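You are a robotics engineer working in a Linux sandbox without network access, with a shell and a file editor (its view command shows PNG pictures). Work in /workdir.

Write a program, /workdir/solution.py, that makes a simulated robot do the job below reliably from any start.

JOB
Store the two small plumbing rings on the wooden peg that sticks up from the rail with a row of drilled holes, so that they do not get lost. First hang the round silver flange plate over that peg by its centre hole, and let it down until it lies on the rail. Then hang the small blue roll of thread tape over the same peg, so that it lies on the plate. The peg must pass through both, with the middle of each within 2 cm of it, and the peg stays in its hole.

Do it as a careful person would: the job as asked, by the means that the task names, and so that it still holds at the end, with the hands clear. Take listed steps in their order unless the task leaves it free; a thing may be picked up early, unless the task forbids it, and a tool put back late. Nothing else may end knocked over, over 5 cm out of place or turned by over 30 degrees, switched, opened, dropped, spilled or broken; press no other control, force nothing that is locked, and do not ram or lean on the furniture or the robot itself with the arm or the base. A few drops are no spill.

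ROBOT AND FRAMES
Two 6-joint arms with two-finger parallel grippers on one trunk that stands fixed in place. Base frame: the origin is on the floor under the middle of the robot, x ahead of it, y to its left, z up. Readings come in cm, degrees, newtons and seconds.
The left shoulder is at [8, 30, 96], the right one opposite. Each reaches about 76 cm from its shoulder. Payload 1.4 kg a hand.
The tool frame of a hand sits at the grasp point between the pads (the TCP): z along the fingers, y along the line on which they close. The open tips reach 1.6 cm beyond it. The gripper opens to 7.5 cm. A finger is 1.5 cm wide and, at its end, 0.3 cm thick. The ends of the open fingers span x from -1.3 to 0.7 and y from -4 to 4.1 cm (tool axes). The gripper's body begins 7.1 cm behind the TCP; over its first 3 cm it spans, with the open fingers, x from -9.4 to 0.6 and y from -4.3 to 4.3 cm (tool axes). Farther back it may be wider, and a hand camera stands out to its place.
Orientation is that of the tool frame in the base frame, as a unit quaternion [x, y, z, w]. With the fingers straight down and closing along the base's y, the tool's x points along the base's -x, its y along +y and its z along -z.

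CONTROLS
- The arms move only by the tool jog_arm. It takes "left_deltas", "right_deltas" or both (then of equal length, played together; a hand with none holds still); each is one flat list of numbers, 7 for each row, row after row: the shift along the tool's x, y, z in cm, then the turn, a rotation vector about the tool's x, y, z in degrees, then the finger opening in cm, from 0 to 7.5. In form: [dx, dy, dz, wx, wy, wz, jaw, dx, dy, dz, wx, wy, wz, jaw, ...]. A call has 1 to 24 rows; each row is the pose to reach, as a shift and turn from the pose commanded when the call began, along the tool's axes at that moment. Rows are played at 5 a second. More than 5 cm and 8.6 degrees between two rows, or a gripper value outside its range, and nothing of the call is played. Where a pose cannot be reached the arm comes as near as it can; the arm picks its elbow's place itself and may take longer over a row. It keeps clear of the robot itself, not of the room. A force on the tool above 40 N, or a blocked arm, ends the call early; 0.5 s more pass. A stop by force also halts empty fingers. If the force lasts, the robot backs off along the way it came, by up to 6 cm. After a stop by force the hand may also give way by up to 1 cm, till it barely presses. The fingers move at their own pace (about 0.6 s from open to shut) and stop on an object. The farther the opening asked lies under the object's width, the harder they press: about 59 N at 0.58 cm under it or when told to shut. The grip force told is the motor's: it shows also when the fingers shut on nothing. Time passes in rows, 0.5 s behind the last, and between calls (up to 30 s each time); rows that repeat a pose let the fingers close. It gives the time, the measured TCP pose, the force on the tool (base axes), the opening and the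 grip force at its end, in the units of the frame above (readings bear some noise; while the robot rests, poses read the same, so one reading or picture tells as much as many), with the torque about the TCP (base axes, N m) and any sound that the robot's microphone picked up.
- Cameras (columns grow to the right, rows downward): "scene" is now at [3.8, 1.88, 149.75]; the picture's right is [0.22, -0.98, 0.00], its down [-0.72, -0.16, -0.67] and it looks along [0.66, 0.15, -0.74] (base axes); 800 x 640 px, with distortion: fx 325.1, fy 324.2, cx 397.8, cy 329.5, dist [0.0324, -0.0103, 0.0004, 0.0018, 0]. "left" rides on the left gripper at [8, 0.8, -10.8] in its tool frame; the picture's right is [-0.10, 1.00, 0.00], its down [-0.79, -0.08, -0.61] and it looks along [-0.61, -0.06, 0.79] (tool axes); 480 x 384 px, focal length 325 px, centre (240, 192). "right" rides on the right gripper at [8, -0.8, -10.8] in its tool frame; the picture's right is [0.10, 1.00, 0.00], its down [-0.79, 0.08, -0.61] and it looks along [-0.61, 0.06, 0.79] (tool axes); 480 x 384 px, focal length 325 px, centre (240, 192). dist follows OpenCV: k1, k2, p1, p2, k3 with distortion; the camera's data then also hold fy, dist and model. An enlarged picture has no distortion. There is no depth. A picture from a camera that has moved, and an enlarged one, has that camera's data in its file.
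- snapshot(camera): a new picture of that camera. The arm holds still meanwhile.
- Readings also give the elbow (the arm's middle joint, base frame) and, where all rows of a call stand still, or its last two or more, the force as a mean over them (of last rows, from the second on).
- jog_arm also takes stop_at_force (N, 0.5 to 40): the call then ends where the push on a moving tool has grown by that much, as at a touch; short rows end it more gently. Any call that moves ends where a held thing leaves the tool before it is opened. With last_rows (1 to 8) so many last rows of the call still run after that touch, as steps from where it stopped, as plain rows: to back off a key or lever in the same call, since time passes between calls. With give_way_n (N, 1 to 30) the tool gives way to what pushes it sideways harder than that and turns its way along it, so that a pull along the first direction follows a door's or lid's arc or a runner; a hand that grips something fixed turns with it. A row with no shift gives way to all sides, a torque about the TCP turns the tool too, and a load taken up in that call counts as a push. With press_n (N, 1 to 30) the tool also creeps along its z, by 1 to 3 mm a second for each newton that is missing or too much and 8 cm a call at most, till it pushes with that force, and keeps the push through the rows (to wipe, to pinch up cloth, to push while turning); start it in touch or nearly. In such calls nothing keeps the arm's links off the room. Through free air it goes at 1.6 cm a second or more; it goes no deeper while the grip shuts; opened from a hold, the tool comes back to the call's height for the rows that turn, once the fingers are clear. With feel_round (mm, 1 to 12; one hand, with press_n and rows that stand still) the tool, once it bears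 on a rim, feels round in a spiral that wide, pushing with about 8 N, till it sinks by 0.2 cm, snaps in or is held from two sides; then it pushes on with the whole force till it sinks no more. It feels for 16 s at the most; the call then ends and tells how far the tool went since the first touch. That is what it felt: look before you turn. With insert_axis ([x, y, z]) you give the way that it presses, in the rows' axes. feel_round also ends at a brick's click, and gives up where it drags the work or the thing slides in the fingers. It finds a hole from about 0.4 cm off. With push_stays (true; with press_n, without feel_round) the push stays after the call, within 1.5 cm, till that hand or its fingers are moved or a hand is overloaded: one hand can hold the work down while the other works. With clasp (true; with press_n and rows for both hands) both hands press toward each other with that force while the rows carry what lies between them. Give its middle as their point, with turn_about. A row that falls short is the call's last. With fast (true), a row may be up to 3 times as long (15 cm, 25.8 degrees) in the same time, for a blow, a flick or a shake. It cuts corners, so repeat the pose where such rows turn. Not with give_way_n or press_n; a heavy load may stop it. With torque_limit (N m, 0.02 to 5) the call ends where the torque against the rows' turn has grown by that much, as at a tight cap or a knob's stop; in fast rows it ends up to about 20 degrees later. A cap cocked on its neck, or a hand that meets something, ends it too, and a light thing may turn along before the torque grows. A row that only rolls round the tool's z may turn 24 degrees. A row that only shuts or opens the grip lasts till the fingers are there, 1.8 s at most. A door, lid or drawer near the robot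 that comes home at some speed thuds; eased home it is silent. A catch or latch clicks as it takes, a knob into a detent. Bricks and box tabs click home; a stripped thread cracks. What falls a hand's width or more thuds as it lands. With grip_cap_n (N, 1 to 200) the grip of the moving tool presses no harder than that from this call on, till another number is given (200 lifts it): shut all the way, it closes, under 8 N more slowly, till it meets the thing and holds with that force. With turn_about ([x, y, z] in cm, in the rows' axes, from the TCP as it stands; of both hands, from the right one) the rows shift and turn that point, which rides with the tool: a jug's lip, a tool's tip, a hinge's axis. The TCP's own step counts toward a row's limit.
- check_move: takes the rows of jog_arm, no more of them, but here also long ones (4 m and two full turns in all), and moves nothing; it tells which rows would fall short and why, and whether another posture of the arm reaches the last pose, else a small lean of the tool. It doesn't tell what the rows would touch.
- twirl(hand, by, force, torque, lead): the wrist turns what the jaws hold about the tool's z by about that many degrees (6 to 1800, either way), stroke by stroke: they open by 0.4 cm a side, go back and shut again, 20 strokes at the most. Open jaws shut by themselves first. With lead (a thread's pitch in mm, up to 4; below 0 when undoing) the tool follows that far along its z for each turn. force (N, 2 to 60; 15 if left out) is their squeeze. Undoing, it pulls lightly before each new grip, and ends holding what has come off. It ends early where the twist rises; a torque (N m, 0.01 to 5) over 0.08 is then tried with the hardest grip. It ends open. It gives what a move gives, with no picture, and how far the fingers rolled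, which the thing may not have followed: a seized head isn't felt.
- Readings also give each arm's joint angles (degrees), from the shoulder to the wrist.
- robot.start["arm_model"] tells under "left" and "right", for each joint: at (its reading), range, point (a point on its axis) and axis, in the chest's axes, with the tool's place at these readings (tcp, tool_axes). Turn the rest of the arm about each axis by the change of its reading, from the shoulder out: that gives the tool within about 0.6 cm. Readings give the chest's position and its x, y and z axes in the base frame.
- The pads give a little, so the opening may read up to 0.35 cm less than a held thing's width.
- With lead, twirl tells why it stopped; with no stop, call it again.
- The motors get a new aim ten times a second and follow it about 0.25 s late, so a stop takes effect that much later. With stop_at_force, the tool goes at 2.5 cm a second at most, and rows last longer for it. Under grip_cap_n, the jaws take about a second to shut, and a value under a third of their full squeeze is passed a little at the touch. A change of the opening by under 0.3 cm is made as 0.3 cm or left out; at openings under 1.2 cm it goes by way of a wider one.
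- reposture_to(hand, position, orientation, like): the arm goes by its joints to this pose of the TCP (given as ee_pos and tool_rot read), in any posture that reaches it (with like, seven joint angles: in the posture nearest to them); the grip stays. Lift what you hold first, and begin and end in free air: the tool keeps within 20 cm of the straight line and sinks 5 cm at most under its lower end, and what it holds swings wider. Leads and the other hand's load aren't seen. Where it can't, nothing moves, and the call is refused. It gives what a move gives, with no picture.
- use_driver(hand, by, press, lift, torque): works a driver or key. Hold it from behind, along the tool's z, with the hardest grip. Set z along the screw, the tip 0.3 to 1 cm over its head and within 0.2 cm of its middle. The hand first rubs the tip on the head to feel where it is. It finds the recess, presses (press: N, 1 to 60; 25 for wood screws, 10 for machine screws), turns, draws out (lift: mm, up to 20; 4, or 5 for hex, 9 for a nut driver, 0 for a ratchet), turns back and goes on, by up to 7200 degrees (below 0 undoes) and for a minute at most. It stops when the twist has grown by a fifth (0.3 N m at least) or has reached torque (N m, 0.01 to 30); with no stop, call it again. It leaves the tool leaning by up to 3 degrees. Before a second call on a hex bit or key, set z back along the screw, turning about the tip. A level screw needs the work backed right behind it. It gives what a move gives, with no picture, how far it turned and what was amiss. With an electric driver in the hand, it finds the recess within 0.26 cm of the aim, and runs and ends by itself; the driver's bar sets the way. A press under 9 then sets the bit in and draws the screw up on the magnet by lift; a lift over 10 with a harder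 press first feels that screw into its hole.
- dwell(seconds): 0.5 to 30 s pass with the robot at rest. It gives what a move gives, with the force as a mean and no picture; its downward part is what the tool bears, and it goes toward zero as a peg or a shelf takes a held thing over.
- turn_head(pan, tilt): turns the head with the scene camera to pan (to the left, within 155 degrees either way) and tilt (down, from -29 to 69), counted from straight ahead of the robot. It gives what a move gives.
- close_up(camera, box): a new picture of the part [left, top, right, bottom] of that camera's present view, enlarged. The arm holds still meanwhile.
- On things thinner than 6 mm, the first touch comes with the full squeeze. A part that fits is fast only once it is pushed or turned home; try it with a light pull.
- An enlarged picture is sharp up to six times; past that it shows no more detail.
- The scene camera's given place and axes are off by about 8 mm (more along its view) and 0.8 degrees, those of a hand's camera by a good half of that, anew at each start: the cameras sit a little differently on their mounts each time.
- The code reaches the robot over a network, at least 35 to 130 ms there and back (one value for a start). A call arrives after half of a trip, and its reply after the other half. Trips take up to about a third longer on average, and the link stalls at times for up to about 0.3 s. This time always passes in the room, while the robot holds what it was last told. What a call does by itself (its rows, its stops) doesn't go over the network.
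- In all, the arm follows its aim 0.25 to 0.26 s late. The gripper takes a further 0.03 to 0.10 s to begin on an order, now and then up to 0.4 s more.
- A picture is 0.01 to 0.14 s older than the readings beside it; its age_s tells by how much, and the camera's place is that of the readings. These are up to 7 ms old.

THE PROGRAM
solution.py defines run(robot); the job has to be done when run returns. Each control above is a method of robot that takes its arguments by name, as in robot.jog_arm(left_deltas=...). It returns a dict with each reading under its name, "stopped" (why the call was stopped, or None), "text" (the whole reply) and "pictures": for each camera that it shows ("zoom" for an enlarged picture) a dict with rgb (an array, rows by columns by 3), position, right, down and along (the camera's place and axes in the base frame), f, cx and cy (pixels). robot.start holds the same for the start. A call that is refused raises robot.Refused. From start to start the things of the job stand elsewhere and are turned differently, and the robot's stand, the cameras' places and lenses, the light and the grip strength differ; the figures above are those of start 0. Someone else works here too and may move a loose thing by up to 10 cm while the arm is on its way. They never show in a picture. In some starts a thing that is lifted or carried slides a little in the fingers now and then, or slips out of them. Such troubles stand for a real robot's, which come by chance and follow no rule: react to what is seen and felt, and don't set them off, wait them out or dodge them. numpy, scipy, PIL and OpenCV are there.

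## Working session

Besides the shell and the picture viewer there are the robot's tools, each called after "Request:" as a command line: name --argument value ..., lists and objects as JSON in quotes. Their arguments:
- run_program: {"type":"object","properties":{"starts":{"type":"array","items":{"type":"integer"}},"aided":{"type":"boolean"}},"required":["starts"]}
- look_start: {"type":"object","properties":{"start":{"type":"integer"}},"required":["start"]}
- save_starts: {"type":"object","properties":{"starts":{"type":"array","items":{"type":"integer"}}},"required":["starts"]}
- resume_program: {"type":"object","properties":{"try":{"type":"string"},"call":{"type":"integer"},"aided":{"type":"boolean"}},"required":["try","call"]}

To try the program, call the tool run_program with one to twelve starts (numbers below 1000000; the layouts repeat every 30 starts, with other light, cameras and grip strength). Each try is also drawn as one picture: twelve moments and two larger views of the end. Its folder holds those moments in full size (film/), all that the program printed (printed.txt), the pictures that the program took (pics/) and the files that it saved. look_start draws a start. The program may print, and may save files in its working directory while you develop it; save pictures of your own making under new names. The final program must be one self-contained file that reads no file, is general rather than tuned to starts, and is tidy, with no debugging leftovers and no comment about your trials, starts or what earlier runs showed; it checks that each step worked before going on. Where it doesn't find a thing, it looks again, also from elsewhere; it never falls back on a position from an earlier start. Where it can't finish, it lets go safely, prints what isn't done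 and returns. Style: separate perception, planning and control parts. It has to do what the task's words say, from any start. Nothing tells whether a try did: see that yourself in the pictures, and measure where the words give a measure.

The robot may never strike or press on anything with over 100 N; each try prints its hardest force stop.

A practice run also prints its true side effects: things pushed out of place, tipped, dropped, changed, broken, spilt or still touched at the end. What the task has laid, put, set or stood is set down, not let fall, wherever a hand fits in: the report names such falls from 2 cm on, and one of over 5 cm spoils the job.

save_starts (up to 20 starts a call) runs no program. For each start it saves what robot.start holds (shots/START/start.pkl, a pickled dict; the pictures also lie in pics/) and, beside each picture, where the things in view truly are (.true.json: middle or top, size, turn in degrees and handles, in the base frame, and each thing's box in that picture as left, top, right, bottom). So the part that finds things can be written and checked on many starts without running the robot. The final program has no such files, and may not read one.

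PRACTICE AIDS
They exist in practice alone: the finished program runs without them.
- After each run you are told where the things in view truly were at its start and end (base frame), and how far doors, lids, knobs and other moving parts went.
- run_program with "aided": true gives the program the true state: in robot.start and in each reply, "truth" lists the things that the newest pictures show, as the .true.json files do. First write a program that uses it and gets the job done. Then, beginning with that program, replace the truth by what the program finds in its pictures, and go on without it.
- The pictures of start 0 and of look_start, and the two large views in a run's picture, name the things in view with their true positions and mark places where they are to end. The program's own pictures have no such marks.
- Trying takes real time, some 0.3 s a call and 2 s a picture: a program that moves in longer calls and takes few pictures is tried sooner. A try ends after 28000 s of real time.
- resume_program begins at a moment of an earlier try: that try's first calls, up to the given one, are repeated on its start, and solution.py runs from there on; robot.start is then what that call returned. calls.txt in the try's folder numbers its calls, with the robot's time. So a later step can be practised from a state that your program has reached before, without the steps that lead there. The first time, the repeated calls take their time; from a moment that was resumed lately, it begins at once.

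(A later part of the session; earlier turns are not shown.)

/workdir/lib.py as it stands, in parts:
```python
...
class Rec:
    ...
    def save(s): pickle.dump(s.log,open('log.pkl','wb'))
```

Request:
run_program --starts '[130,131,132,133,134,135,136,137,138,139]' --aided false

```text
start 130: the program ran to its end; ended at 143 s after 99 calls; force stops 0; side effects: none; picture: runs/068_start130/film.png
truly, at the start (base frame, cm): pipe flange middle [60.0, 5.0, 90.5], turned 0.0 degrees; fitter's bench top top [98.0, 5.0, 90.0], turned 90.0 degrees; thread tape middle [61.7, 17.0, 90.7], turned -78.0 degrees; sanding disc middle [60.5, 32.0, 90.1], turned 0.0 degrees; cabinet knob middle [62.3, -32.0, 91.7], turned 65.0 degrees; hardware tray middle [66.0, -25.0, 91.5], turned 90.0 degrees; cabinet knob middle [66.8, -32.4, 91.7], turned 93.0 degrees; cup hinge middle [67.4, -25.4, 91.1], turned -171.0 degrees; wood glue bottle middle [63.0, 47.0, 98.4], turned 60.0 degrees; shelf pin middle [64.3, -12.4, 90.8], turned -163.0 degrees; cup hinge middle [67.5, -17.3, 91.1], turned -177.0 degrees; cabinet knob middle [70.8, -32.3, 91.7], turned 95.0 degrees; joining peg middle [70.0, 23.5, 93.7], turned 0.0 degrees; dowelled rail middle [70.0, 21.0, 91.7], turned 90.0 degrees; cabinet knob middle [71.2, -36.8, 91.7], turned 110.0 degrees; shelf pin middle [68.3, -12.5, 90.8], turned -171.0 degrees
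truly, at the end (base frame, cm): pipe flange middle [69.8, 23.5, 93.8], turned -7.0 degrees; fitter's bench top top [98.0, 5.0, 90.0], turned 90.0 degrees; thread tape middle [69.9, 23.6, 95.0], turned -72.0 degrees; sanding disc middle [60.5, 32.0, 90.1], turned 0.0 degrees; cabinet knob middle [62.3, -32.0, 91.7], turned 65.0 degrees; hardware tray middle [66.0, -25.0, 91.5], turned 90.0 degrees; cabinet knob middle [66.8, -32.4, 91.7], turned 93.0 degrees; joining peg middle [70.0, 23.5, 93.7], turned 0.0 degrees; cup hinge middle [67.4, -25.4, 91.1], turned -171.0 degrees; dowelled rail middle [70.0, 21.0, 91.7], turned 90.0 degrees; shelf pin middle [64.3, -12.4, 90.8], turned -163.0 degrees; cup hinge middle [67.5, -17.3, 91.1], turned -177.0 degrees; cabinet knob middle [70.8, -32.3, 91.7], turned 95.0 degrees; cabinet knob middle [71.2, -36.8, 91.7], turned 110.0 degrees; shelf pin middle [68.3, -12.5, 90.8], turned -171.0 degrees; shelf pin middle [71.7, -12.4, 90.8], turned -165.0 degrees
truly, parts that move: hinge stile screw slides from 0 (shut) to 14 (open) mm: 0 at the start, 0 to 0 on the way, 0 at the end
Done: the flange plate lies on the peg.
Done: the roll of tape lies on the peg.

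start 131: the program ran to its end; ended at 166 s after 110 calls; force stops 0; side effects: none; picture: runs/068_start131/film.png
truly, at the start (base frame, cm): pipe flange middle [55.0, 0.0, 90.5], turned 0.0 degrees; fitter's bench top top [93.0, 0.0, 90.0], turned 90.0 degrees; thread tape middle [57.4, 14.5, 90.7], turned -177.0 degrees; shelf pin middle [55.0, -25.0, 90.8], turned 178.0 degrees; sanding disc middle [55.5, 27.0, 90.1], turned 0.0 degrees; hardware tray middle [61.0, -30.0, 91.5], turned 90.0 degrees; shelf pin middle [59.3, -17.4, 90.8], turned -163.0 degrees; wood glue bottle middle [58.0, 42.0, 98.4], turned 60.0 degrees; cup hinge middle [62.4, -30.4, 91.1], turned -171.0 degrees; cup hinge middle [62.5, -22.3, 91.1], turned -177.0 degrees; shelf pin middle [63.3, -17.5, 90.8], turned -171.0 degrees; joining peg middle [65.0, 18.5, 93.7], turned 0.0 degrees; dowelled rail middle [65.0, 16.0, 91.7], turned 90.0 degrees; shelf pin middle [66.7, -17.4, 90.8], turned -165.0 degrees; sanding disc middle [58.0, 56.0, 90.1], turned 0.0 degrees; digital level button middle [72.5, 54.8, 95.0], slid to -0.0 (shut 0.0, open 0.4)
truly, at the end (base frame, cm): pipe flange middle [65.0, 18.7, 93.8], turned -6.0 degrees; fitter's bench top top [93.0, 0.0, 90.0], turned 90.0 degrees; thread tape middle [65.0, 18.7, 95.1], turned -160.0 degrees; shelf pin middle [55.0, -25.0, 90.8], turned 178.0 degrees; sanding disc middle [55.5, 27.0, 90.1], turned 0.0 degrees; hardware tray middle [61.0, -30.0, 91.5], turned 90.0 degrees; shelf pin middle [59.3, -17.4, 90.8], turned -163.0 degrees; cup hinge middle [62.4, -30.4, 91.1], turned -171.0 degrees; cup hinge middle [62.5, -22.3, 91.1], turned -177.0 degrees; joining peg middle [65.0, 18.5, 93.7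], turned 0.0 degrees; shelf pin middle [63.3, -17.5, 90.8], turned -171.0 degrees; dowelled rail middle [65.0, 16.0, 91.7], turned 90.0 degrees; shelf pin middle [66.7, -17.4, 90.8], turned -165.0 degrees; sanding disc middle [58.0, 56.0, 90.1], turned 0.0 degrees; filled rail middle [82.0, 30.0, 90.9], turned 86.0 degrees
truly, parts that move: digital level button slides from 0 (shut) to 4 (open) mm: -0 at the start, -0 to -0 on the way, -0 at the end; hinge stile screw slides from 0 (shut) to 14 (open) mm: 0 at the start, 0 to 0 on the way, 0 at the end
Setback: the roll of tape is not where it was.
Done: the flange plate lies on the peg.
Done: the roll of tape lies on the peg.

start 132: the program ran to its end; ended at 224 s after 150 calls; force stops 0; side effects: none; picture: runs/068_start132/film.png
truly, at the start (base frame, cm): pipe flange middle [55.0, 0.0, 90.5], turned 0.0 degrees; fitter's bench top top [93.0, 0.0, 90.0], turned 90.0 degrees; thread tape middle [57.1, 13.3, 90.7], turned -47.0 degrees; shelf pin middle [55.0, -25.0, 90.8], turned 178.0 degrees; sanding disc middle [55.5, 27.0, 90.1], turned 0.0 degrees; hardware tray middle [61.0, -30.0, 91.5], turned 90.0 degrees; shelf pin middle [59.3, -17.4, 90.8], turned -163.0 degrees; cup hinge middle [62.4, -30.4, 91.1], turned -171.0 degrees; wood glue bottle middle [58.0, 42.0, 98.4], turned 60.0 degrees; cup hinge middle [62.5, -22.3, 91.1], turned -177.0 degrees; shelf pin middle [63.3, -17.5, 90.8], turned -171.0 degrees; joining peg middle [65.0, 18.5, 93.7], turned 0.0 degrees; dowelled rail middle [65.0, 16.0, 91.7], turned 90.0 degrees; shelf pin middle [66.7, -17.4, 90.8], turned -165.0 degrees; digital level button middle [72.5, 54.8, 95.0], slid to -0.0 (shut 0.0,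 open 0.4); filled rail middle [82.0, 30.0, 90.9], turned 86.0 degrees
truly, at the end (base frame, cm): pipe flange middle [65.3, 18.5, 93.8], turned -39.0 degrees; fitter's bench top top [93.0, 0.0, 90.0], turned 90.0 degrees; thread tape middle [65.0, 18.6, 95.0], turned -44.0 degrees; shelf pin middle [55.0, -25.0, 90.8], turned 178.0 degrees; sanding disc middle [55.5, 27.0, 90.1], turned 0.0 degrees; hardware tray middle [61.0, -30.0, 91.5], turned 90.0 degrees; shelf pin middle [59.3, -17.4, 90.8], turned -163.0 degrees; cup hinge middle [62.4, -30.4, 91.1], turned -171.0 degrees; cup hinge middle [62.5, -22.3, 91.1], turned -177.0 degrees; joining peg middle [65.0, 18.5, 93.7], turned 1.0 degrees; shelf pin middle [63.3, -17.5, 90.8], turned -171.0 degrees; dowelled rail middle [65.0, 16.0, 91.7], turned 90.0 degrees; shelf pin middle [66.7, -17.4, 90.8], turned -165.0 degrees; sanding disc middle [58.0, 56.0, 90.1], turned 0.0 degrees; filled rail middle [82.0, 30.0, 90.9], turned 86.0 degrees
truly, parts that move: digital level button slides from 0 (shut) to 4 (open) mm: -0 at the start, -0 to -0 on the way, -0 at the end; hinge stile screw slides from 0 (shut) to 14 (open) mm: 0 at the start, 0 to 0 on the way, 0 at the end; drill chuck turns from 0 (shut) to 360 (open) degrees: 0 at the start, 0 to 0 on the way, 0 at the end
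Setback: the flange plate is not between the fingers.
Done: the flange plate lies on the peg.
Done: the roll of tape lies on the peg.

start 133: the program ran to its end; ended at 145 s after 107 calls; force stops 0; side effects: none; picture: runs/068_start133/film.png
truly, at the start (base frame, cm): pipe flange middle [55.0, 0.0, 90.5], turned 0.0 degrees; fitter's bench top top [93.0, 0.0, 90.0], turned 90.0 degrees; thread tape middle [56.3, 15.5, 90.7], turned -174.0 degrees; shelf pin middle [55.0, -25.0, 90.8], turned 178.0 degrees; sanding disc middle [55.5, 27.0, 90.1], turned 0.0 degrees; hardware tray middle [61.0, -30.0, 91.5], turned 90.0 degrees; shelf pin middle [59.3, -17.4, 90.8], turned -163.0 degrees; wood glue bottle middle [58.0, 42.0, 98.4], turned 60.0 degrees; cup hinge middle [62.4, -30.4, 91.1], turned -171.0 degrees; cup hinge middle [62.5, -22.3, 91.1], turned -177.0 degrees; shelf pin middle [63.3, -17.5, 90.8], turned -171.0 degrees; joining peg middle [65.0, 18.5, 93.7], turned 0.0 degrees; dowelled rail middle [65.0, 16.0, 91.7], turned 90.0 degrees; shelf pin middle [66.7, -17.4, 90.8], turned -165.0 degrees; drawer pull middle [62.0, -60.0, 90.5], turned 97.0 degrees; drawer pull middle [68.0, -58.0, 90.5], turned 80.0 degrees
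truly, at the end (base frame, cm): pipe flange middle [65.3, 18.5, 93.8], turned -19.0 degrees; fitter's bench top top [93.0, 0.0, 90.0], turned 90.0 degrees; thread tape middle [65.2, 18.6, 95.0], turned -168.0 degrees; shelf pin middle [55.0, -25.0, 90.8], turned 178.0 degrees; sanding disc middle [55.5, 27.0, 90.1], turned 0.0 degrees; wood glue bottle middle [58.0, 42.0, 98.4], turned 60.0 degrees; hardware tray middle [61.0, -30.0, 91.5], turned 90.0 degrees; shelf pin middle [59.3, -17.4, 90.8], turned -163.0 degrees; cup hinge middle [62.4, -30.4, 91.1], turned -171.0 degrees; cup hinge middle [62.5, -22.3, 91.1], turned -177.0 degrees; joining peg middle [65.0, 18.5, 93.7], turned 0.0 degrees; shelf pin middle [63.3, -17.5, 90.8], turned -171.0 degrees; dowelled rail middle [65.0, 16.0, 91.7], turned 90.0 degrees; shelf pin middle [66.7, -17.4, 90.8], turned -165.0 degrees; sanding disc middle [58.0, 56.0, 90.1], turned 0.0 degrees; drawer pull middle [62.0, -60.0, 90.5], turned 97.0 degrees
truly, parts that move: digital level button slides from 0 (shut) to 4 (open) mm: -0 at the start, -0 to -0 on the way, -0 at the end; hinge stile screw slides from 0 (shut) to 14 (open) mm: 0 at the start, 0 to 0 on the way, 0 at the end
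Done: the flange plate lies on the peg.
Done: the roll of tape lies on the peg.

start 134: the program ran to its end; ended at 145 s after 99 calls; force stops 0; side effects: none; picture: runs/068_start134/film.png
truly, at the start (base frame, cm): pipe flange middle [55.0, -5.0, 90.5], turned 0.0 degrees; fitter's bench top top [93.0, -5.0, 90.0], turned 90.0 degrees; thread tape middle [52.7, 6.0, 90.7], turned 153.0 degrees; shelf pin middle [55.0, -30.0, 90.8], turned 178.0 degrees; sanding disc middle [55.5, 22.0, 90.1], turned 0.0 degrees; wood glue bottle middle [58.0, 37.0, 98.4], turned 60.0 degrees; shelf pin middle [59.3, -22.4, 90.8], turned -163.0 degrees; hardware tray middle [61.0, -35.0, 91.5], turned 90.0 degrees; cup hinge middle [62.5, -27.3, 91.1], turned -177.0 degrees; cabinet knob middle [56.7, -46.8, 91.7], turned 70.0 degrees; cup hinge middle [62.4, -35.4, 91.1], turned -171.0 degrees; shelf pin middle [63.3, -22.5, 90.8], turned -171.0 degrees; sanding disc middle [58.0, 51.0, 90.1], turned 0.0 degrees; shelf pin middle [66.7, -22.4, 90.8], turned -165.0 degrees; joining peg middle [65.0, 13.5, 93.7], turned 0.0 degrees; dowelled rail middle [65.0, 11.0, 91.7], turned 90.0 degrees
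truly, at the end (base frame, cm): pipe flange middle [65.1, 13.4, 93.8], turned -2.0 degrees; fitter's bench top top [93.0, -5.0, 90.0], turned 90.0 degrees; thread tape middle [65.3, 13.7, 95.0], turned 165.0 degrees; shelf pin middle [55.0, -30.0, 90.8], turned 178.0 degrees; wood glue bottle middle [58.0, 37.0, 98.4], turned 60.0 degrees; sanding disc middle [55.5, 22.0, 90.1], turned 0.0 degrees; shelf pin middle [59.3, -22.4, 90.8], turned -163.0 degrees; hardware tray middle [61.0, -35.0, 91.5], turned 90.0 degrees; cup hinge middle [62.5, -27.3, 91.1], turned -177.0 degrees; cabinet knob middle [56.7, -46.8, 91.7], turned 70.0 degrees; cup hinge middle [62.4, -35.4, 91.1], turned -171.0 degrees; shelf pin middle [63.3, -22.5, 90.8], turned -171.0 degrees; sanding disc middle [58.0, 51.0, 90.1], turned 0.0 degrees; shelf pin middle [66.7, -22.4, 90.8], turned -165.0 degrees; joining peg middle [65.0, 13.5, 93.7], turned 0.0 degrees; dowelled rail middle [65.0, 11.0, 91.7], turned 90.0 degrees
truly, parts that move: hinge stile screw slides from 0 (shut) to 14 (open) mm: 0 at the start, 0 to 0 on the way, 0 at the end
Done: the flange plate lies on the peg.
Done: the roll of tape lies on the peg.

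start 135: the program ran to its end; ended at 184 s after 120 calls; force stops 0; side effects: none; picture: runs/068_start135/film.png
truly, at the start (base frame, cm): pipe flange middle [60.0, -5.0, 90.5], turned 0.0 degrees; fitter's bench top top [98.0, -5.0, 90.0], turned 90.0 degrees; thread tape middle [56.1, 10.2, 90.7], turned 42.0 degrees; shelf pin middle [60.0, -30.0, 90.8], turned 178.0 degrees; sanding disc middle [60.5, 22.0, 90.1], turned 0.0 degrees; wood glue bottle middle [63.0, 37.0, 98.4], turned 60.0 degrees; shelf pin middle [64.3, -22.4, 90.8], turned -163.0 degrees; hardware tray middle [66.0, -35.0, 91.5], turned 90.0 degrees; cup hinge middle [67.5, -27.3, 91.1], turned -177.0 degrees; cup hinge middle [67.4, -35.4, 91.1], turned -171.0 degrees; shelf pin middle [68.3, -22.5, 90.8], turned -171.0 degrees; shelf pin middle [71.7, -22.4, 90.8], turned -165.0 degrees; joining peg middle [70.0, 13.5, 93.7], turned 0.0 degrees; dowelled rail middle [70.0, 11.0, 91.7], turned 90.0 degrees; cabinet knob middle [71.2, -46.8, 91.7], turned 110.0 degrees; digital level button middle [77.5, 49.8, 95.0], slid to -0.0 (shut 0.0, open 0.4)
truly, at the end (base frame, cm): pipe flange middle [70.3, 13.4, 93.8], turned -7.0 degrees; fitter's bench top top [98.0, -5.0, 90.0], turned 90.0 degrees; thread tape middle [70.0, 13.7, 95.0], turned 49.0 degrees; shelf pin middle [60.0, -30.0, 90.8], turned 178.0 degrees; sanding disc middle [60.5, 22.0, 90.1], turned 0.0 degrees; wood glue bottle middle [63.0, 37.0, 98.4], turned 60.0 degrees; shelf pin middle [64.3, -22.4, 90.8], turned -163.0 degrees; cabinet knob middle [62.3, -42.0, 91.7], turned 65.0 degrees; hardware tray middle [66.0, -35.0, 91.5], turned 90.0 degrees; cabinet knob middle [61.7, -46.8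, 91.7], turned 70.0 degrees; cup hinge middle [67.5, -27.3, 91.1], turned -177.0 degrees; cup hinge middle [67.4, -35.4, 91.1], turned -171.0 degrees; shelf pin middle [68.3, -22.5, 90.8], turned -171.0 degrees; cabinet knob middle [66.8, -42.4, 91.7], turned 93.0 degrees; cabinet knob middle [66.4, -47.1, 91.7], turned 84.0 degrees; sanding disc middle [63.0, 51.0, 90.1], turned 0.0 degrees
truly, parts that move: digital level button slides from 0 (shut) to 4 (open) mm: -0 at the start, -0 to -0 on the way, -0 at the end; hinge stile screw slides from 0 (shut) to 14 (open) mm: 0 at the start, 0 to 0 on the way, 0 at the end
Done: the flange plate lies on the peg.
Done: the roll of tape lies on the peg.

start 136: the program ran to its end; ended at 221 s after 131 calls; force stops 0; side effects: none; picture: runs/068_start136/film.png
truly, at the start (base frame, cm): pipe flange middle [55.0, -5.0, 90.5], turned 0.0 degrees; fitter's bench top top [93.0, -5.0, 90.0], turned 90.0 degrees; thread tape middle [56.2, 7.5, 90.7], turned -115.0 degrees; sanding disc middle [55.5, 22.0, 90.1], turned 0.0 degrees; wood glue bottle middle [58.0, 37.0, 98.4], turned 60.0 degrees; shelf pin middle [59.3, -22.4, 90.8], turned -163.0 degrees; hardware tray middle [61.0, -35.0, 91.5], turned 90.0 degrees; cup hinge middle [62.5, -27.3, 91.1], turned -177.0 degrees; cabinet knob middle [56.7, -46.8, 91.7], turned 70.0 degrees; cup hinge middle [62.4, -35.4, 91.1], turned -171.0 degrees; shelf pin middle [63.3, -22.5, 90.8], turned -171.0 degrees; sanding disc middle [58.0, 51.0, 90.1], turned 0.0 degrees; shelf pin middle [66.7, -22.4, 90.8], turned -165.0 degrees; joining peg middle [65.0, 13.5, 93.7], turned 0.0 degrees; dowelled rail middle [65.0, 11.0, 91.7], turned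 90.0 degrees; digital level button middle [72.5, 49.8, 95.0], slid to -0.0 (shut 0.0, open 0.4)
truly, at the end (base frame, cm): pipe flange middle [65.2, 13.5, 93.8], turned -35.0 degrees; fitter's bench top top [93.0, -5.0, 90.0], turned 90.0 degrees; thread tape middle [64.9, 13.6, 95.0], turned -106.0 degrees; wood glue bottle middle [58.0, 37.0, 98.4], turned 60.0 degrees; sanding disc middle [55.5, 22.0, 90.1], turned 0.0 degrees; shelf pin middle [59.3, -22.4, 90.8], turned -163.0 degrees; cabinet knob middle [57.3, -42.0, 91.7], turned 65.0 degrees; hardware tray middle [61.0, -35.0, 91.5], turned 90.0 degrees; cup hinge middle [62.5, -27.3, 91.1], turned -177.0 degrees; cup hinge middle [62.4, -35.4, 91.1], turned -171.0 degrees; cabinet knob middle [56.7, -46.8, 91.7], turned 70.0 degrees; shelf pin middle [63.3, -22.5, 90.8], turned -171.0 degrees; cabinet knob middle [61.8, -42.4, 91.7], turned 93.0 degrees; shelf pin middle [66.7, -22.4, 90.8], turned -165.0 degrees; cabinet knob middle [61.4, -47.1, 91.7], turned 84.0 degrees; cabinet knob middle [65.8, -42.3, 91.7], turned 95.0 degrees
truly, parts that move: digital level button slides from 0 (shut) to 4 (open) mm: -0 at the start, -0 to -0 on the way, -0 at the end; hinge stile screw slides from 0 (shut) to 14 (open) mm: 0 at the start, 0 to 0 on the way, 0 at the end
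Setback: the flange plate is not where it was.
Done: the flange plate lies on the peg.
Done: the roll of tape lies on the peg.

start 137: the program ran to its end; ended at 209 s after 133 calls; force stops 0; side effects: none; picture: runs/068_start137/film.png
truly, at the start (base frame, cm): pipe flange middle [55.0, -5.0, 90.5], turned 0.0 degrees; fitter's bench top top [93.0, -5.0, 90.0], turned 90.0 degrees; thread tape middle [57.4, 7.4, 90.7], turned 107.0 degrees; sanding disc middle [55.5, 22.0, 90.1], turned 0.0 degrees; wood glue bottle middle [58.0, 37.0, 98.4], turned 60.0 degrees; shelf pin middle [59.3, -22.4, 90.8], turned -163.0 degrees; hardware tray middle [61.0, -35.0, 91.5], turned 90.0 degrees; cup hinge middle [62.5, -27.3, 91.1], turned -177.0 degrees; cup hinge middle [62.4, -35.4, 91.1], turned -171.0 degrees; cabinet knob middle [56.7, -46.8, 91.7], turned 70.0 degrees; shelf pin middle [63.3, -22.5, 90.8], turned -171.0 degrees; sanding disc middle [58.0, 51.0, 90.1], turned 0.0 degrees; shelf pin middle [66.7, -22.4, 90.8], turned -165.0 degrees; joining peg middle [65.0, 13.5, 93.7], turned 0.0 degrees; dowelled rail middle [65.0, 11.0, 91.7], turned 90.0 degrees; digital level button middle [72.5, 49.8, 95.0], slid to -0.0 (shut 0.0, open 0.4)
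truly, at the end (base frame, cm): pipe flange middle [65.2, 13.5, 93.8], turned -11.0 degrees; fitter's bench top top [93.0, -5.0, 90.0], turned 90.0 degrees; thread tape middle [65.3, 13.5, 95.0], turned 116.0 degrees; shelf pin middle [55.0, -30.0, 90.8], turned 178.0 degrees; wood glue bottle middle [58.0, 37.0, 98.4], turned 60.0 degrees; sanding disc middle [55.5, 22.0, 90.1], turned 0.0 degrees; shelf pin middle [59.3, -22.4, 90.8], turned -163.0 degrees; cabinet knob middle [57.3, -42.0, 91.7], turned 65.0 degrees; hardware tray middle [61.0, -35.0, 91.5], turned 90.0 degrees; cup hinge middle [62.5, -27.3, 91.1], turned -177.0 degrees; cup hinge middle [62.4, -35.4, 91.1], turned -171.0 degrees; shelf pin middle [63.3, -22.5, 90.8], turned -171.0 degrees; cabinet knob middle [56.7, -46.8, 91.7], turned 70.0 degrees; cabinet knob middle [61.8, -42.4, 91.7], turned 93.0 degrees; shelf pin middle [66.7, -22.4, 90.8], turned -165.0 degrees; cabinet knob middle [61.4, -47.1, 91.7], turned 84.0 degrees
truly, parts that move: digital level button slides from 0 (shut) to 4 (open) mm: -0 at the start, -0 to -0 on the way, -0 at the end; drill chuck turns from 0 (shut) to 360 (open) degrees: 0 at the start, 0 to 0 on the way, 0 at the end; hinge stile screw slides from 0 (shut) to 14 (open) mm: 0 at the start, 0 to 0 on the way, 0 at the end
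Setback: the flange plate is not where it was.
Done: the flange plate lies on the peg.
Done: the roll of tape lies on the peg.

start 138: the program ran to its end; ended at 179 s after 114 calls; force stops 0; side effects: none; picture: runs/068_start138/film.png
truly, at the start (base frame, cm): pipe flange middle [60.0, -5.0, 90.5], turned 0.0 degrees; fitter's bench top top [98.0, -5.0, 90.0], turned 90.0 degrees; thread tape middle [58.7, 5.6, 90.7], turned 44.0 degrees; sanding disc middle [60.5, 22.0, 90.1], turned 0.0 degrees; wood glue bottle middle [63.0, 37.0, 98.4], turned 60.0 degrees; shelf pin middle [64.3, -22.4, 90.8], turned -163.0 degrees; hardware tray middle [66.0, -35.0, 91.5], turned 90.0 degrees; cup hinge middle [67.5, -27.3, 91.1], turned -177.0 degrees; cup hinge middle [67.4, -35.4, 91.1], turned -171.0 degrees; shelf pin middle [68.3, -22.5, 90.8], turned -171.0 degrees; sanding disc middle [63.0, 51.0, 90.1], turned 0.0 degrees; shelf pin middle [71.7, -22.4, 90.8], turned -165.0 degrees; joining peg middle [70.0, 13.5, 93.7], turned 0.0 degrees; dowelled rail middle [70.0, 11.0, 91.7], turned 90.0 degrees; cabinet knob middle [71.2, -46.8, 91.7], turned 110.0 degrees; digital level button middle [77.5, 49.8, 95.0], slid to -0.0 (shut 0.0, open 0.4)
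truly, at the end (base frame, cm): pipe flange middle [70.0, 13.6, 93.8], turned -4.0 degrees; fitter's bench top top [98.0, -5.0, 90.0], turned 90.0 degrees; thread tape middle [69.4, 13.6, 95.0], turned 54.0 degrees; wood glue bottle middle [63.0, 37.0, 98.4], turned 60.0 degrees; sanding disc middle [60.5, 22.0, 90.1], turned 0.0 degrees; shelf pin middle [64.3, -22.4, 90.8], turned -163.0 degrees; hardware tray middle [66.0, -35.0, 91.5], turned 90.0 degrees; cup hinge middle [67.5, -27.3, 91.1], turned -177.0 degrees; cup hinge middle [67.4, -35.4, 91.1], turned -171.0 degrees; shelf pin middle [68.3, -22.5, 90.8], turned -171.0 degrees; sanding disc middle [63.0, 51.0, 90.1], turned 0.0 degrees; joining peg middle [70.0, 13.5, 93.7], turned 0.0 degrees; shelf pin middle [71.7, -22.4, 90.8], turned -165.0 degrees; dowelled rail middle [70.0, 11.0, 91.7], turned 90.0 degrees; cabinet knob middle [71.2, -46.8, 91.7], turned 110.0 degrees; digital level middle [77.0, 57.0, 92.2], turned 92.0 degrees
truly, parts that move: digital level button slides from 0 (shut) to 4 (open) mm: -0 at the start, -0 to -0 on the way, -0 at the end; hinge stile screw slides from 0 (shut) to 14 (open) mm: 0 at the start, 0 to 0 on the way, 0 at the end
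Done: the flange plate lies on the peg.
Done: the roll of tape lies on the peg.

start 139: the program ran to its end; ended at 279 s after 183 calls; force stops 0; side effects: none; picture: runs/068_start139/film.png
truly, at the start (base frame, cm): pipe flange middle [55.0, 0.0, 90.5], turned 0.0 degrees; fitter's bench top top [93.0, 0.0, 90.0], turned 90.0 degrees; thread tape middle [57.3, 11.5, 90.7], turned -171.0 degrees; shelf pin middle [55.0, -25.0, 90.8], turned 178.0 degrees; sanding disc middle [55.5, 27.0, 90.1], turned 0.0 degrees; hardware tray middle [61.0, -30.0, 91.5], turned 90.0 degrees; shelf pin middle [59.3, -17.4, 90.8], turned -163.0 degrees; wood glue bottle middle [58.0, 42.0, 98.4], turned 60.0 degrees; cup hinge middle [62.4, -30.4, 91.1], turned -171.0 degrees; cup hinge middle [62.5, -22.3, 91.1], turned -177.0 degrees; shelf pin middle [63.3, -17.5, 90.8], turned -171.0 degrees; joining peg middle [65.0, 18.5, 93.7], turned 0.0 degrees; dowelled rail middle [65.0, 16.0, 91.7], turned 90.0 degrees; shelf pin middle [66.7, -17.4, 90.8], turned -165.0 degrees; filled rail middle [82.0, 30.0, 90.9], turned 86.0 degrees
truly, at the end (base frame, cm): pipe flange middle [65.4, 18.5, 93.8], turned -21.0 degrees; fitter's bench top top [93.0, 0.0, 90.0], turned 90.0 degrees; thread tape middle [65.0, 18.7, 95.0], turned -162.0 degrees; shelf pin middle [55.0, -25.0, 90.8], turned 178.0 degrees; sanding disc middle [55.5, 27.0, 90.1], turned 0.0 degrees; hardware tray middle [61.0, -30.0, 91.5], turned 90.0 degrees; shelf pin middle [59.3, -17.4, 90.8], turned -163.0 degrees; cup hinge middle [62.4, -30.4, 91.1], turned -171.0 degrees; cup hinge middle [62.5, -22.3, 91.1], turned -177.0 degrees; joining peg middle [65.0, 18.5, 93.7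], turned 0.0 degrees; shelf pin middle [63.3, -17.5, 90.8], turned -171.0 degrees; dowelled rail middle [65.0, 16.0, 91.7], turned 90.0 degrees; shelf pin middle [66.7, -17.4, 90.8], turned -165.0 degrees; sanding disc middle [58.0, 56.0, 90.1], turned 0.0 degrees; filled rail middle [82.0, 30.0, 90.9], turned 86.0 degrees
truly, parts that move: digital level button slides from 0 (shut) to 4 (open) mm: -0 at the start, -0 to -0 on the way, -0 at the end; hinge stile screw slides from 0 (shut) to 14 (open) mm: 0 at the start, 0 to 0 on the way, 0 at the end; drill chuck turns from 0 (shut) to 360 (open) degrees: 0 at the start, 0 to 0 on the way, 0 at the end
Setback: the flange plate is not where it was.
Setback: the flange plate is not between the fingers.
Done: the flange plate lies on the peg.
Done: the roll of tape lies on the peg.
```

```bash
cd /workdir && for s in 132 139; do echo == $s; awk '{printf "%s:%s:%s ", $1,$2,substr($4,1,2)}' runs/068_start$s/calls.txt; echo; ls runs/068_start$s/pics | grep png | sed 's/.png//' | tr '\n' ' '; echo; done
```

```text
== 132
1:2.2:jo 2:2.3:sn 3:2.8:cl 4:5.8:cl 5:7.1:cl 6:8.8:cl 7:11.8:jo 8:11.9:sn 9:17.3:jo 10:20.4:jo 11:20.5:sn 12:24.3:jo 13:24.4:sn 14:26.3:jo 15:26.4:sn 16:28.6:jo 17:28.7:sn 18:32.4:jo 19:32.5:sn 20:34.5:jo 21:34.8:sn 22:36.4:jo 23:36.5:sn 24:38.2:jo 25:38.3:sn 26:39.9:jo 27:40.0:sn 28:41.5:jo 29:41.6:sn 30:43.1:jo 31:43.2:sn 32:44.7:jo 33:44.8:sn 34:46.3:jo 35:46.4:sn 36:48.3:jo 37:52.6:jo 38:53.8:jo 39:56.1:jo 40:56.2:sn 41:59.2:jo 42:59.3:sn 43:61.2:jo 44:61.3:sn 45:63.5:jo 46:63.6:sn 47:65.1:jo 48:65.2:sn 49:67.7:jo 50:67.8:sn 51:69.4:jo 52:71.0:jo 53:76.2:jo 54:77.6:jo 55:81.3:jo 56:81.4:cl 57:84.4:cl 58:85.3:cl 59:86.7:cl 60:89.4:jo 61:89.5:sn 62:94.5:jo 63:97.7:jo 64:97.8:sn 65:101.5:jo 66:101.7:sn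 67:103.7:jo 68:103.8:sn 69:106.3:jo 70:106.4:sn 71:111.5:jo 72:111.6:sn 73:113.6:jo 74:113.8:sn 75:115.5:jo 76:115.6:sn 77:117.0:jo 78:117.1:sn 79:118.6:jo 80:118.7:sn 81:120.1:jo 82:120.2:sn 83:121.7:jo 84:121.8:sn 85:123.3:jo 86:123.4:sn 87:124.9:jo 88:125.0:sn 89:126.8:jo 90:131.1:jo 91:132.3:jo 92:134.5:jo 93:134.7:sn 94:137.7:jo 95:137.8:sn 96:139.7:jo 97:139.8:sn 98:142.5:jo 99:142.6:sn 100:144.8:jo 101:144.9:sn 102:146.6:jo 103:148.4:jo 104:154.1:jo 105:155.7:jo 106:155.8:sn 107:160.0:jo 108:160.1:sn 109:164.6:jo 110:164.7:sn 111:166.8:jo 112:167.0:sn 113:169.1:jo 114:169.2:sn 115:171.3:jo 116:171.4:sn 117:173.7:jo 118:176.3:jo 119:178.2:jo 120:178.3:sn 121:182.0:jo 122:184.2:jo 123:184.3:sn 124:187.7:jo 125:187.8:sn 126:189.5:jo 127:189.6:sn 128:191.6:jo 129:191.7:sn 130:193.9:jo 131:194.1:sn 132:195.9:jo 133:197.5:jo 134:199.7:jo 135:199.8:sn 136:202.5:jo 137:202.6:sn 138:206.5:jo 139:206.6:sn 140:208.7:jo 141:208.8:sn 142:211.3:jo 143:211.4:sn 144:213.5:jo 145:213.6:sn 146:215.8:jo 147:218.3:jo 148:220.3:jo 149:220.4:sn 150:224.3:jo 
000_left 000_right 000_scene 002_left 003_zoom 004_zoom 006_zoom 007_zoom 010_left 014_left 017_left 019_left 021_left 024_left 026_left 028_left 031_left 033_left 035_left 037_left 040_left 042_left 049_left 052_left 054_left 056_left 059_left 061_left 070_zoom 071_zoom 072_zoom 073_zoom 076_left 080_left 083_left 085_left 087_left 090_left 092_left 094_left 096_left 099_left 101_left 103_left 105_left 108_left 114_left 116_left 119_left 121_left 123_left 129_left 132_left 134_left 136_left 139_left 141_left 146_left 149_left 152_left 154_left 156_left 158_left 163_left 165_left 167_left 169_left 172_left 174_left 178_left 
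== 139
1:2.2:jo 2:2.3:sn 3:2.7:cl 4:5.7:cl 5:6.9:cl 6:8.2:cl 7:10.9:jo 8:10.9:sn 9:15.9:jo 10:19.6:jo 11:19.6:sn 12:23.0:jo 13:26.9:jo 14:27.0:cl 15:29.9:cl 16:31.3:cl 17:33.0:cl 18:35.7:jo 19:35.7:sn 20:44.0:jo 21:47.5:jo 22:47.6:sn 23:50.8:jo 24:50.9:sn 25:53.2:jo 26:53.2:sn 27:55.2:jo 28:55.3:sn 29:57.3:jo 30:57.4:sn 31:59.8:jo 32:59.8:sn 33:61.6:jo 34:61.7:sn 35:66.4:jo 36:68.6:jo 37:71.4:jo 38:71.5:sn 39:75.2:jo 40:75.3:sn 41:77.3:jo 42:77.4:sn 43:79.8:jo 44:79.8:sn 45:82.3:jo 46:82.4:sn 47:84.6:jo 48:84.7:sn 49:86.3:jo 50:86.4:sn 51:87.7:jo 52:87.8:sn 53:89.2:jo 54:89.2:sn 55:90.7:jo 56:90.7:sn 57:92.1:jo 58:92.2:sn 59:93.6:jo 60:93.7:sn 61:95.5:jo 62:99.8:jo 63:100.9:jo 64:103.1:jo 65:103.3:sn 66:106.3:jo 67:106.4:sn 68:108.7:jo 69:108.8:sn 70:110.6:jo 71:110.7:sn 72:112.8:jo 73:112.8:sn 74:116.1:jo 75:116.1:sn 76:117.7:jo 77:119.3:jo 78:124.6:jo 79:124.7:sn 80:127.5:jo 81:128.9:jo 82:132.3:jo 83:132.4:cl 84:135.2:cl 85:136.3:cl 86:137.9:cl 87:140.6:jo 88:140.7:sn 89:146.0:jo 90:149.3:jo 91:149.4:sn 92:152.9:jo 93:153.0:sn 94:155.0:jo 95:155.1:sn 96:157.3:jo 97:157.3:sn 98:161.0:jo 99:161.1:sn 100:163.1:jo 101:163.1:sn 102:164.8:jo 103:164.8:sn 104:166.3:jo 105:166.3:sn 106:167.7:jo 107:167.8:sn 108:169.4:jo 109:169.5:sn 110:171.1:jo 111:171.2:sn 112:172.6:jo 113:172.6:sn 114:174.0:jo 115:174.1:sn 116:175.9:jo 117:180.1:jo 118:181.3:jo 119:183.5:jo 120:183.6:sn 121:186.6:jo 122:186.7:sn 123:189.7:jo 124:189.8:sn 125:191.3:jo 126:191.4:sn 127:192.8:jo 128:192.8:sn 129:194.2:jo 130:194.3:sn 131:196.5:jo 132:196.5:sn 133:199.8:jo 134:199.8:sn 135:201.2:jo 136:202.6:jo 137:208.0:jo 138:209.0:jo 139:209.1:sn 140:213.9:jo 141:213.9:sn 142:217.9:jo 143:218.0:sn 144:220.0:jo 145:220.1:sn 146:222.2:jo 147:222.2:sn 148:224.3:jo 149:224.3:sn 150:229.5:jo 151:232.1:jo 152:233.9:jo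 153:234.0:sn 154:238.0:jo 155:240.2:jo 156:240.3:sn 157:243.6:jo 158:243.6:sn 159:245.4:jo 160:245.5:sn 161:247.1:jo 162:247.2:sn 163:248.9:jo 164:249.0:sn 165:250.6:jo 166:251.9:jo 167:254.3:jo 168:254.4:sn 169:257.4:jo 170:257.5:sn 171:261.4:jo 172:261.4:sn 173:263.4:jo 174:263.5:sn 175:265.5:jo 176:265.6:sn 177:267.6:jo 178:267.7:sn 179:269.9:jo 180:272.3:jo 181:274.5:jo 182:274.6:sn 183:278.8:jo 
000_left 000_right 000_scene 002_left 003_zoom 004_zoom 006_zoom 007_zoom 010_left 014_left 018_zoom 019_zoom 021_zoom 022_zoom 025_left 029_left 032_left 034_left 036_left 039_left 041_left 043_left 049_left 051_left 054_left 056_left 059_left 061_left 063_left 066_left 068_left 070_left 072_left 075_left 081_left 084_left 086_left 088_left 091_left 093_left 098_left 103_zoom 104_zoom 106_zoom 107_zoom 109_left 113_left 115_left 118_left 120_left 122_left 124_left 127_left 129_left 131_left 133_left 135_left 137_left 140_left 146_left 148_left 150_left 152_left 154_left 157_left 159_left 161_left 167_left 169_left 171_left 174_left 176_left 178_left 183_left 186_left 188_left 191_left 193_left 195_left 199_left 201_left 204_left 206_left 208_left 210_left 214_left 
```

View /workdir/runs/068_start139/film.png

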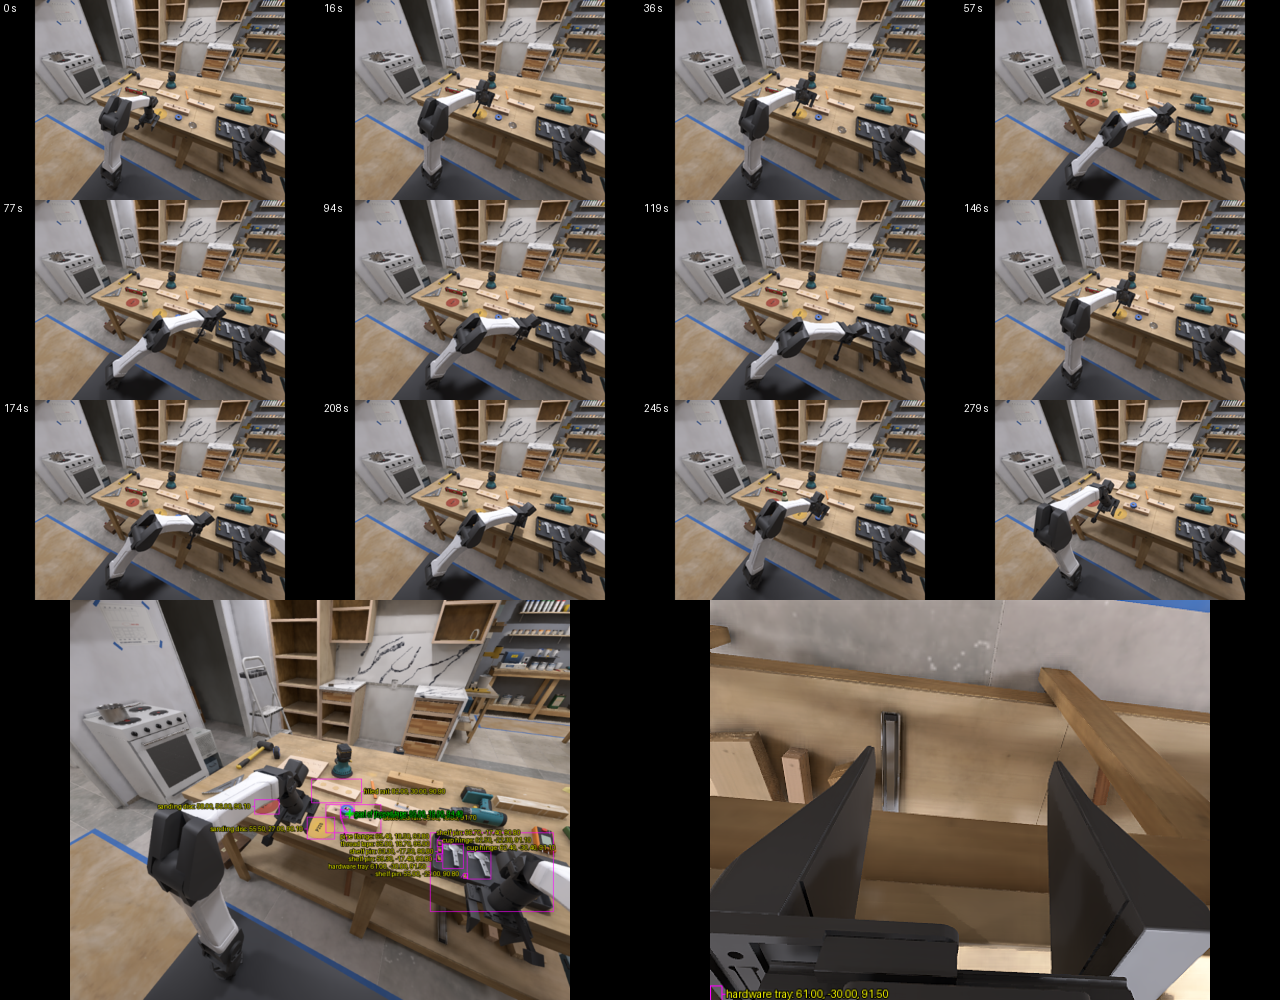

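```bash
cd /workdir && python - <<'E'
from PIL import Image, ImageDraw
items=[('132','061_left'),('132','076_left'),('132','178_left'),('139','093_left'),('139','098_left'),('139','214_left')]
M=Image.new('RGB',(1440,768))
for i,(s,n) in enumerate(items):
    im=Image.open(f'runs/068_start{s}/pics/{n}.png').convert('RGB').resize((480,384)).rotate(180)
    ImageDraw.Draw(im).text((5,5),s+' '+n,fill=(255,0,0)); M.paste(im,(480*(i%3),384*(i//3)))
M.save('/tmp/m.png')
E
```

```text
(no output)
```

View /tmp/m.png

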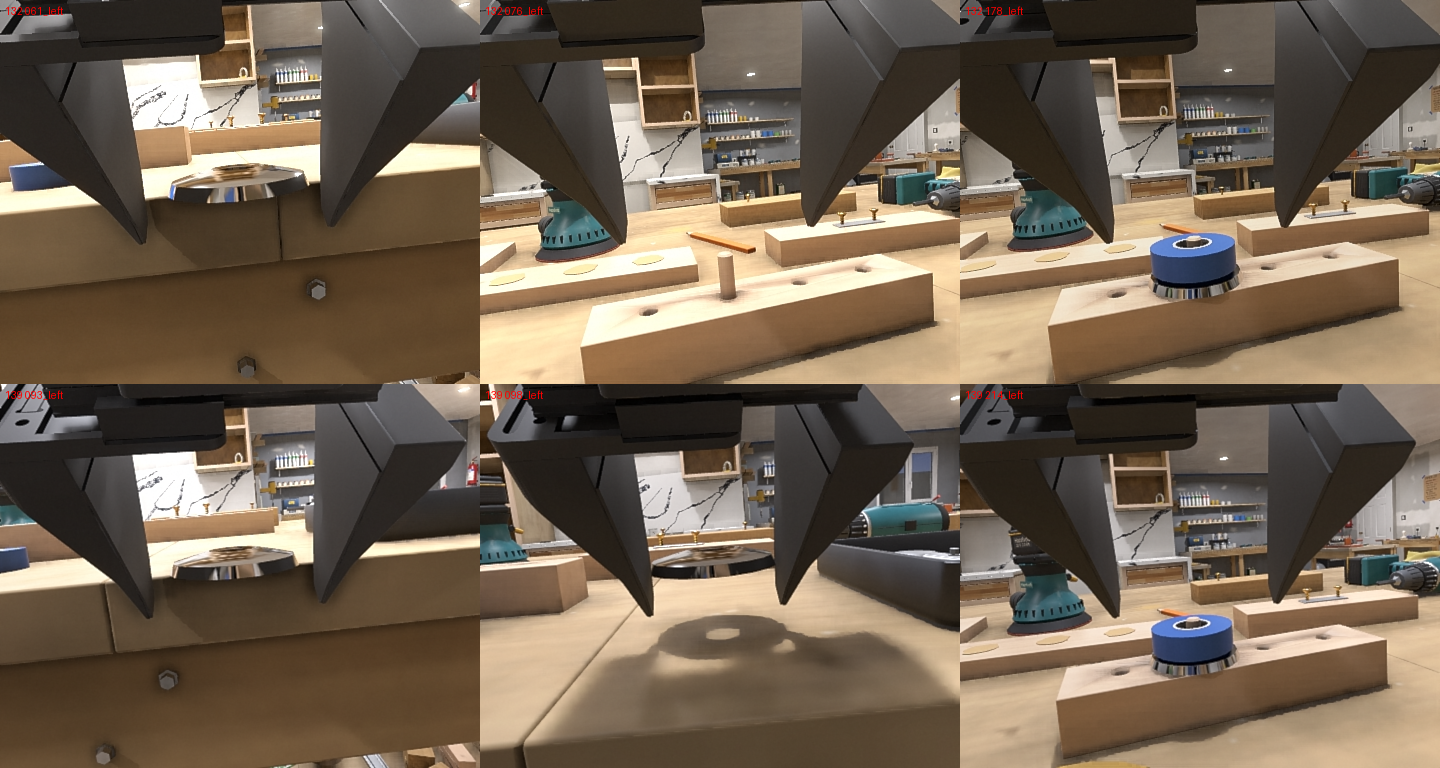

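```bash
cd /workdir && cmp solution.py runs/068_start139/solution.py && cmp solution.py runs/066_start120/solution.py && echo "same file as tried"; grep -nE "open\(|truth|pickle|imread|imwrite|sys\.|os\.|trial|debug|TODO" solution.py; grep -n "print(" solution.py; grep -nE "^import|^from" solution.py; python -m pyflakes solution.py 2>&1 | head; grep -nE "#" solution.py | grep -v -- "-----" | cut -c1-140
```

```text
same file as tried
1603:            print(f"Setback: {trouble}.")
1607:        print(f"Done: the {ring.name} lies on the peg." if ring in job.stored
8:import copy
10:import cv2
11:import numpy as np
12:from scipy.spatial import KDTree
13:from scipy.spatial.transform import Rotation
14:from scipy.stats import qmc
python3.13: No module named pyflakes
18:# Geometry
89:# Perception: shapes, each of which tells the edges that it shows to an eye
215:# Perception: finding a shape in a picture by its edges
424:# Perception: the things of the job
427:GRAZING = 0.2  # under this steepness a view tells little of how the plate leans
467:SHADE_LINE = np.array([0.84, 0.0, -0.15])  # where the bench's rounded top turns dark, counted from its front edge
638:# Planning
644:# The plate's rim tapers upward, so fingers cannot hold it while it lies on a flat top. It is raked to the
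645:# bench's edge until it juts out, where the fingers reach below the rim and pinch it. Where the left hand
646:# cannot rake it from its place, it is first towed by its hole.
647:INSET = 1.06         # of the plate's middle from the edge, with which it still lies firm
648:MAX_INSET = 1.2      # farther in, the fingers would squeeze the plate away
649:SAFE_INSET = 3.2     # farther out, towing would tip the plate
650:SLIDE_TILT = 36      # of the tool, which lets the hand's camera see the plate well
651:RAKE_OPENING = 4.5   # of the fingers, with which they centre the plate between them
652:RAKE_BEYOND = 3.3    # how far beyond the plate's middle the fingertips come down
653:RAKE_SHUT = 1.3      # the opening at which closing fingers cease to wedge the plate out
654:PINCH_TILT = 43      # of the tool, which sets the front edges of the fingers upright
655:FINGER_FRONT = 0.65  # how far these edges then stand ahead of the fingertips
656:PINCH_DEPTH = 1.5    # of the fingertips below the plate, so that these edges and not the corners meet it
657:FIRM_DEPTH = 2.1     # the same for a plate that has slipped before
658:GRASP_HEIGHT = 0.45  # of the fingertips over the underside of a ring that is taken where it lies
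950:# Control: the arm
1049:    # ---- seeing
1074:    # ---- moving
1119:# Control: the job
1124:MAX_REPEATS = 5  # of one and the same setback
1137:        self.stored = []              # the rings last seen in their places on the peg
1138:        self.ring = self.held = None  # the ring in the fingers, and its pose in the tool's frame
1140:        self.pulling = False          # whether the fingertips may be down in or behind the plate
1142:    # ---- getting about
1161:    # ---- looking
1281:    # ---- coming down on a ring
1317:    # ---- sliding the plate to the edge
1396:    # ---- taking a ring
1456:    # ---- letting it down
1535:    # ---- the steps of the job
```

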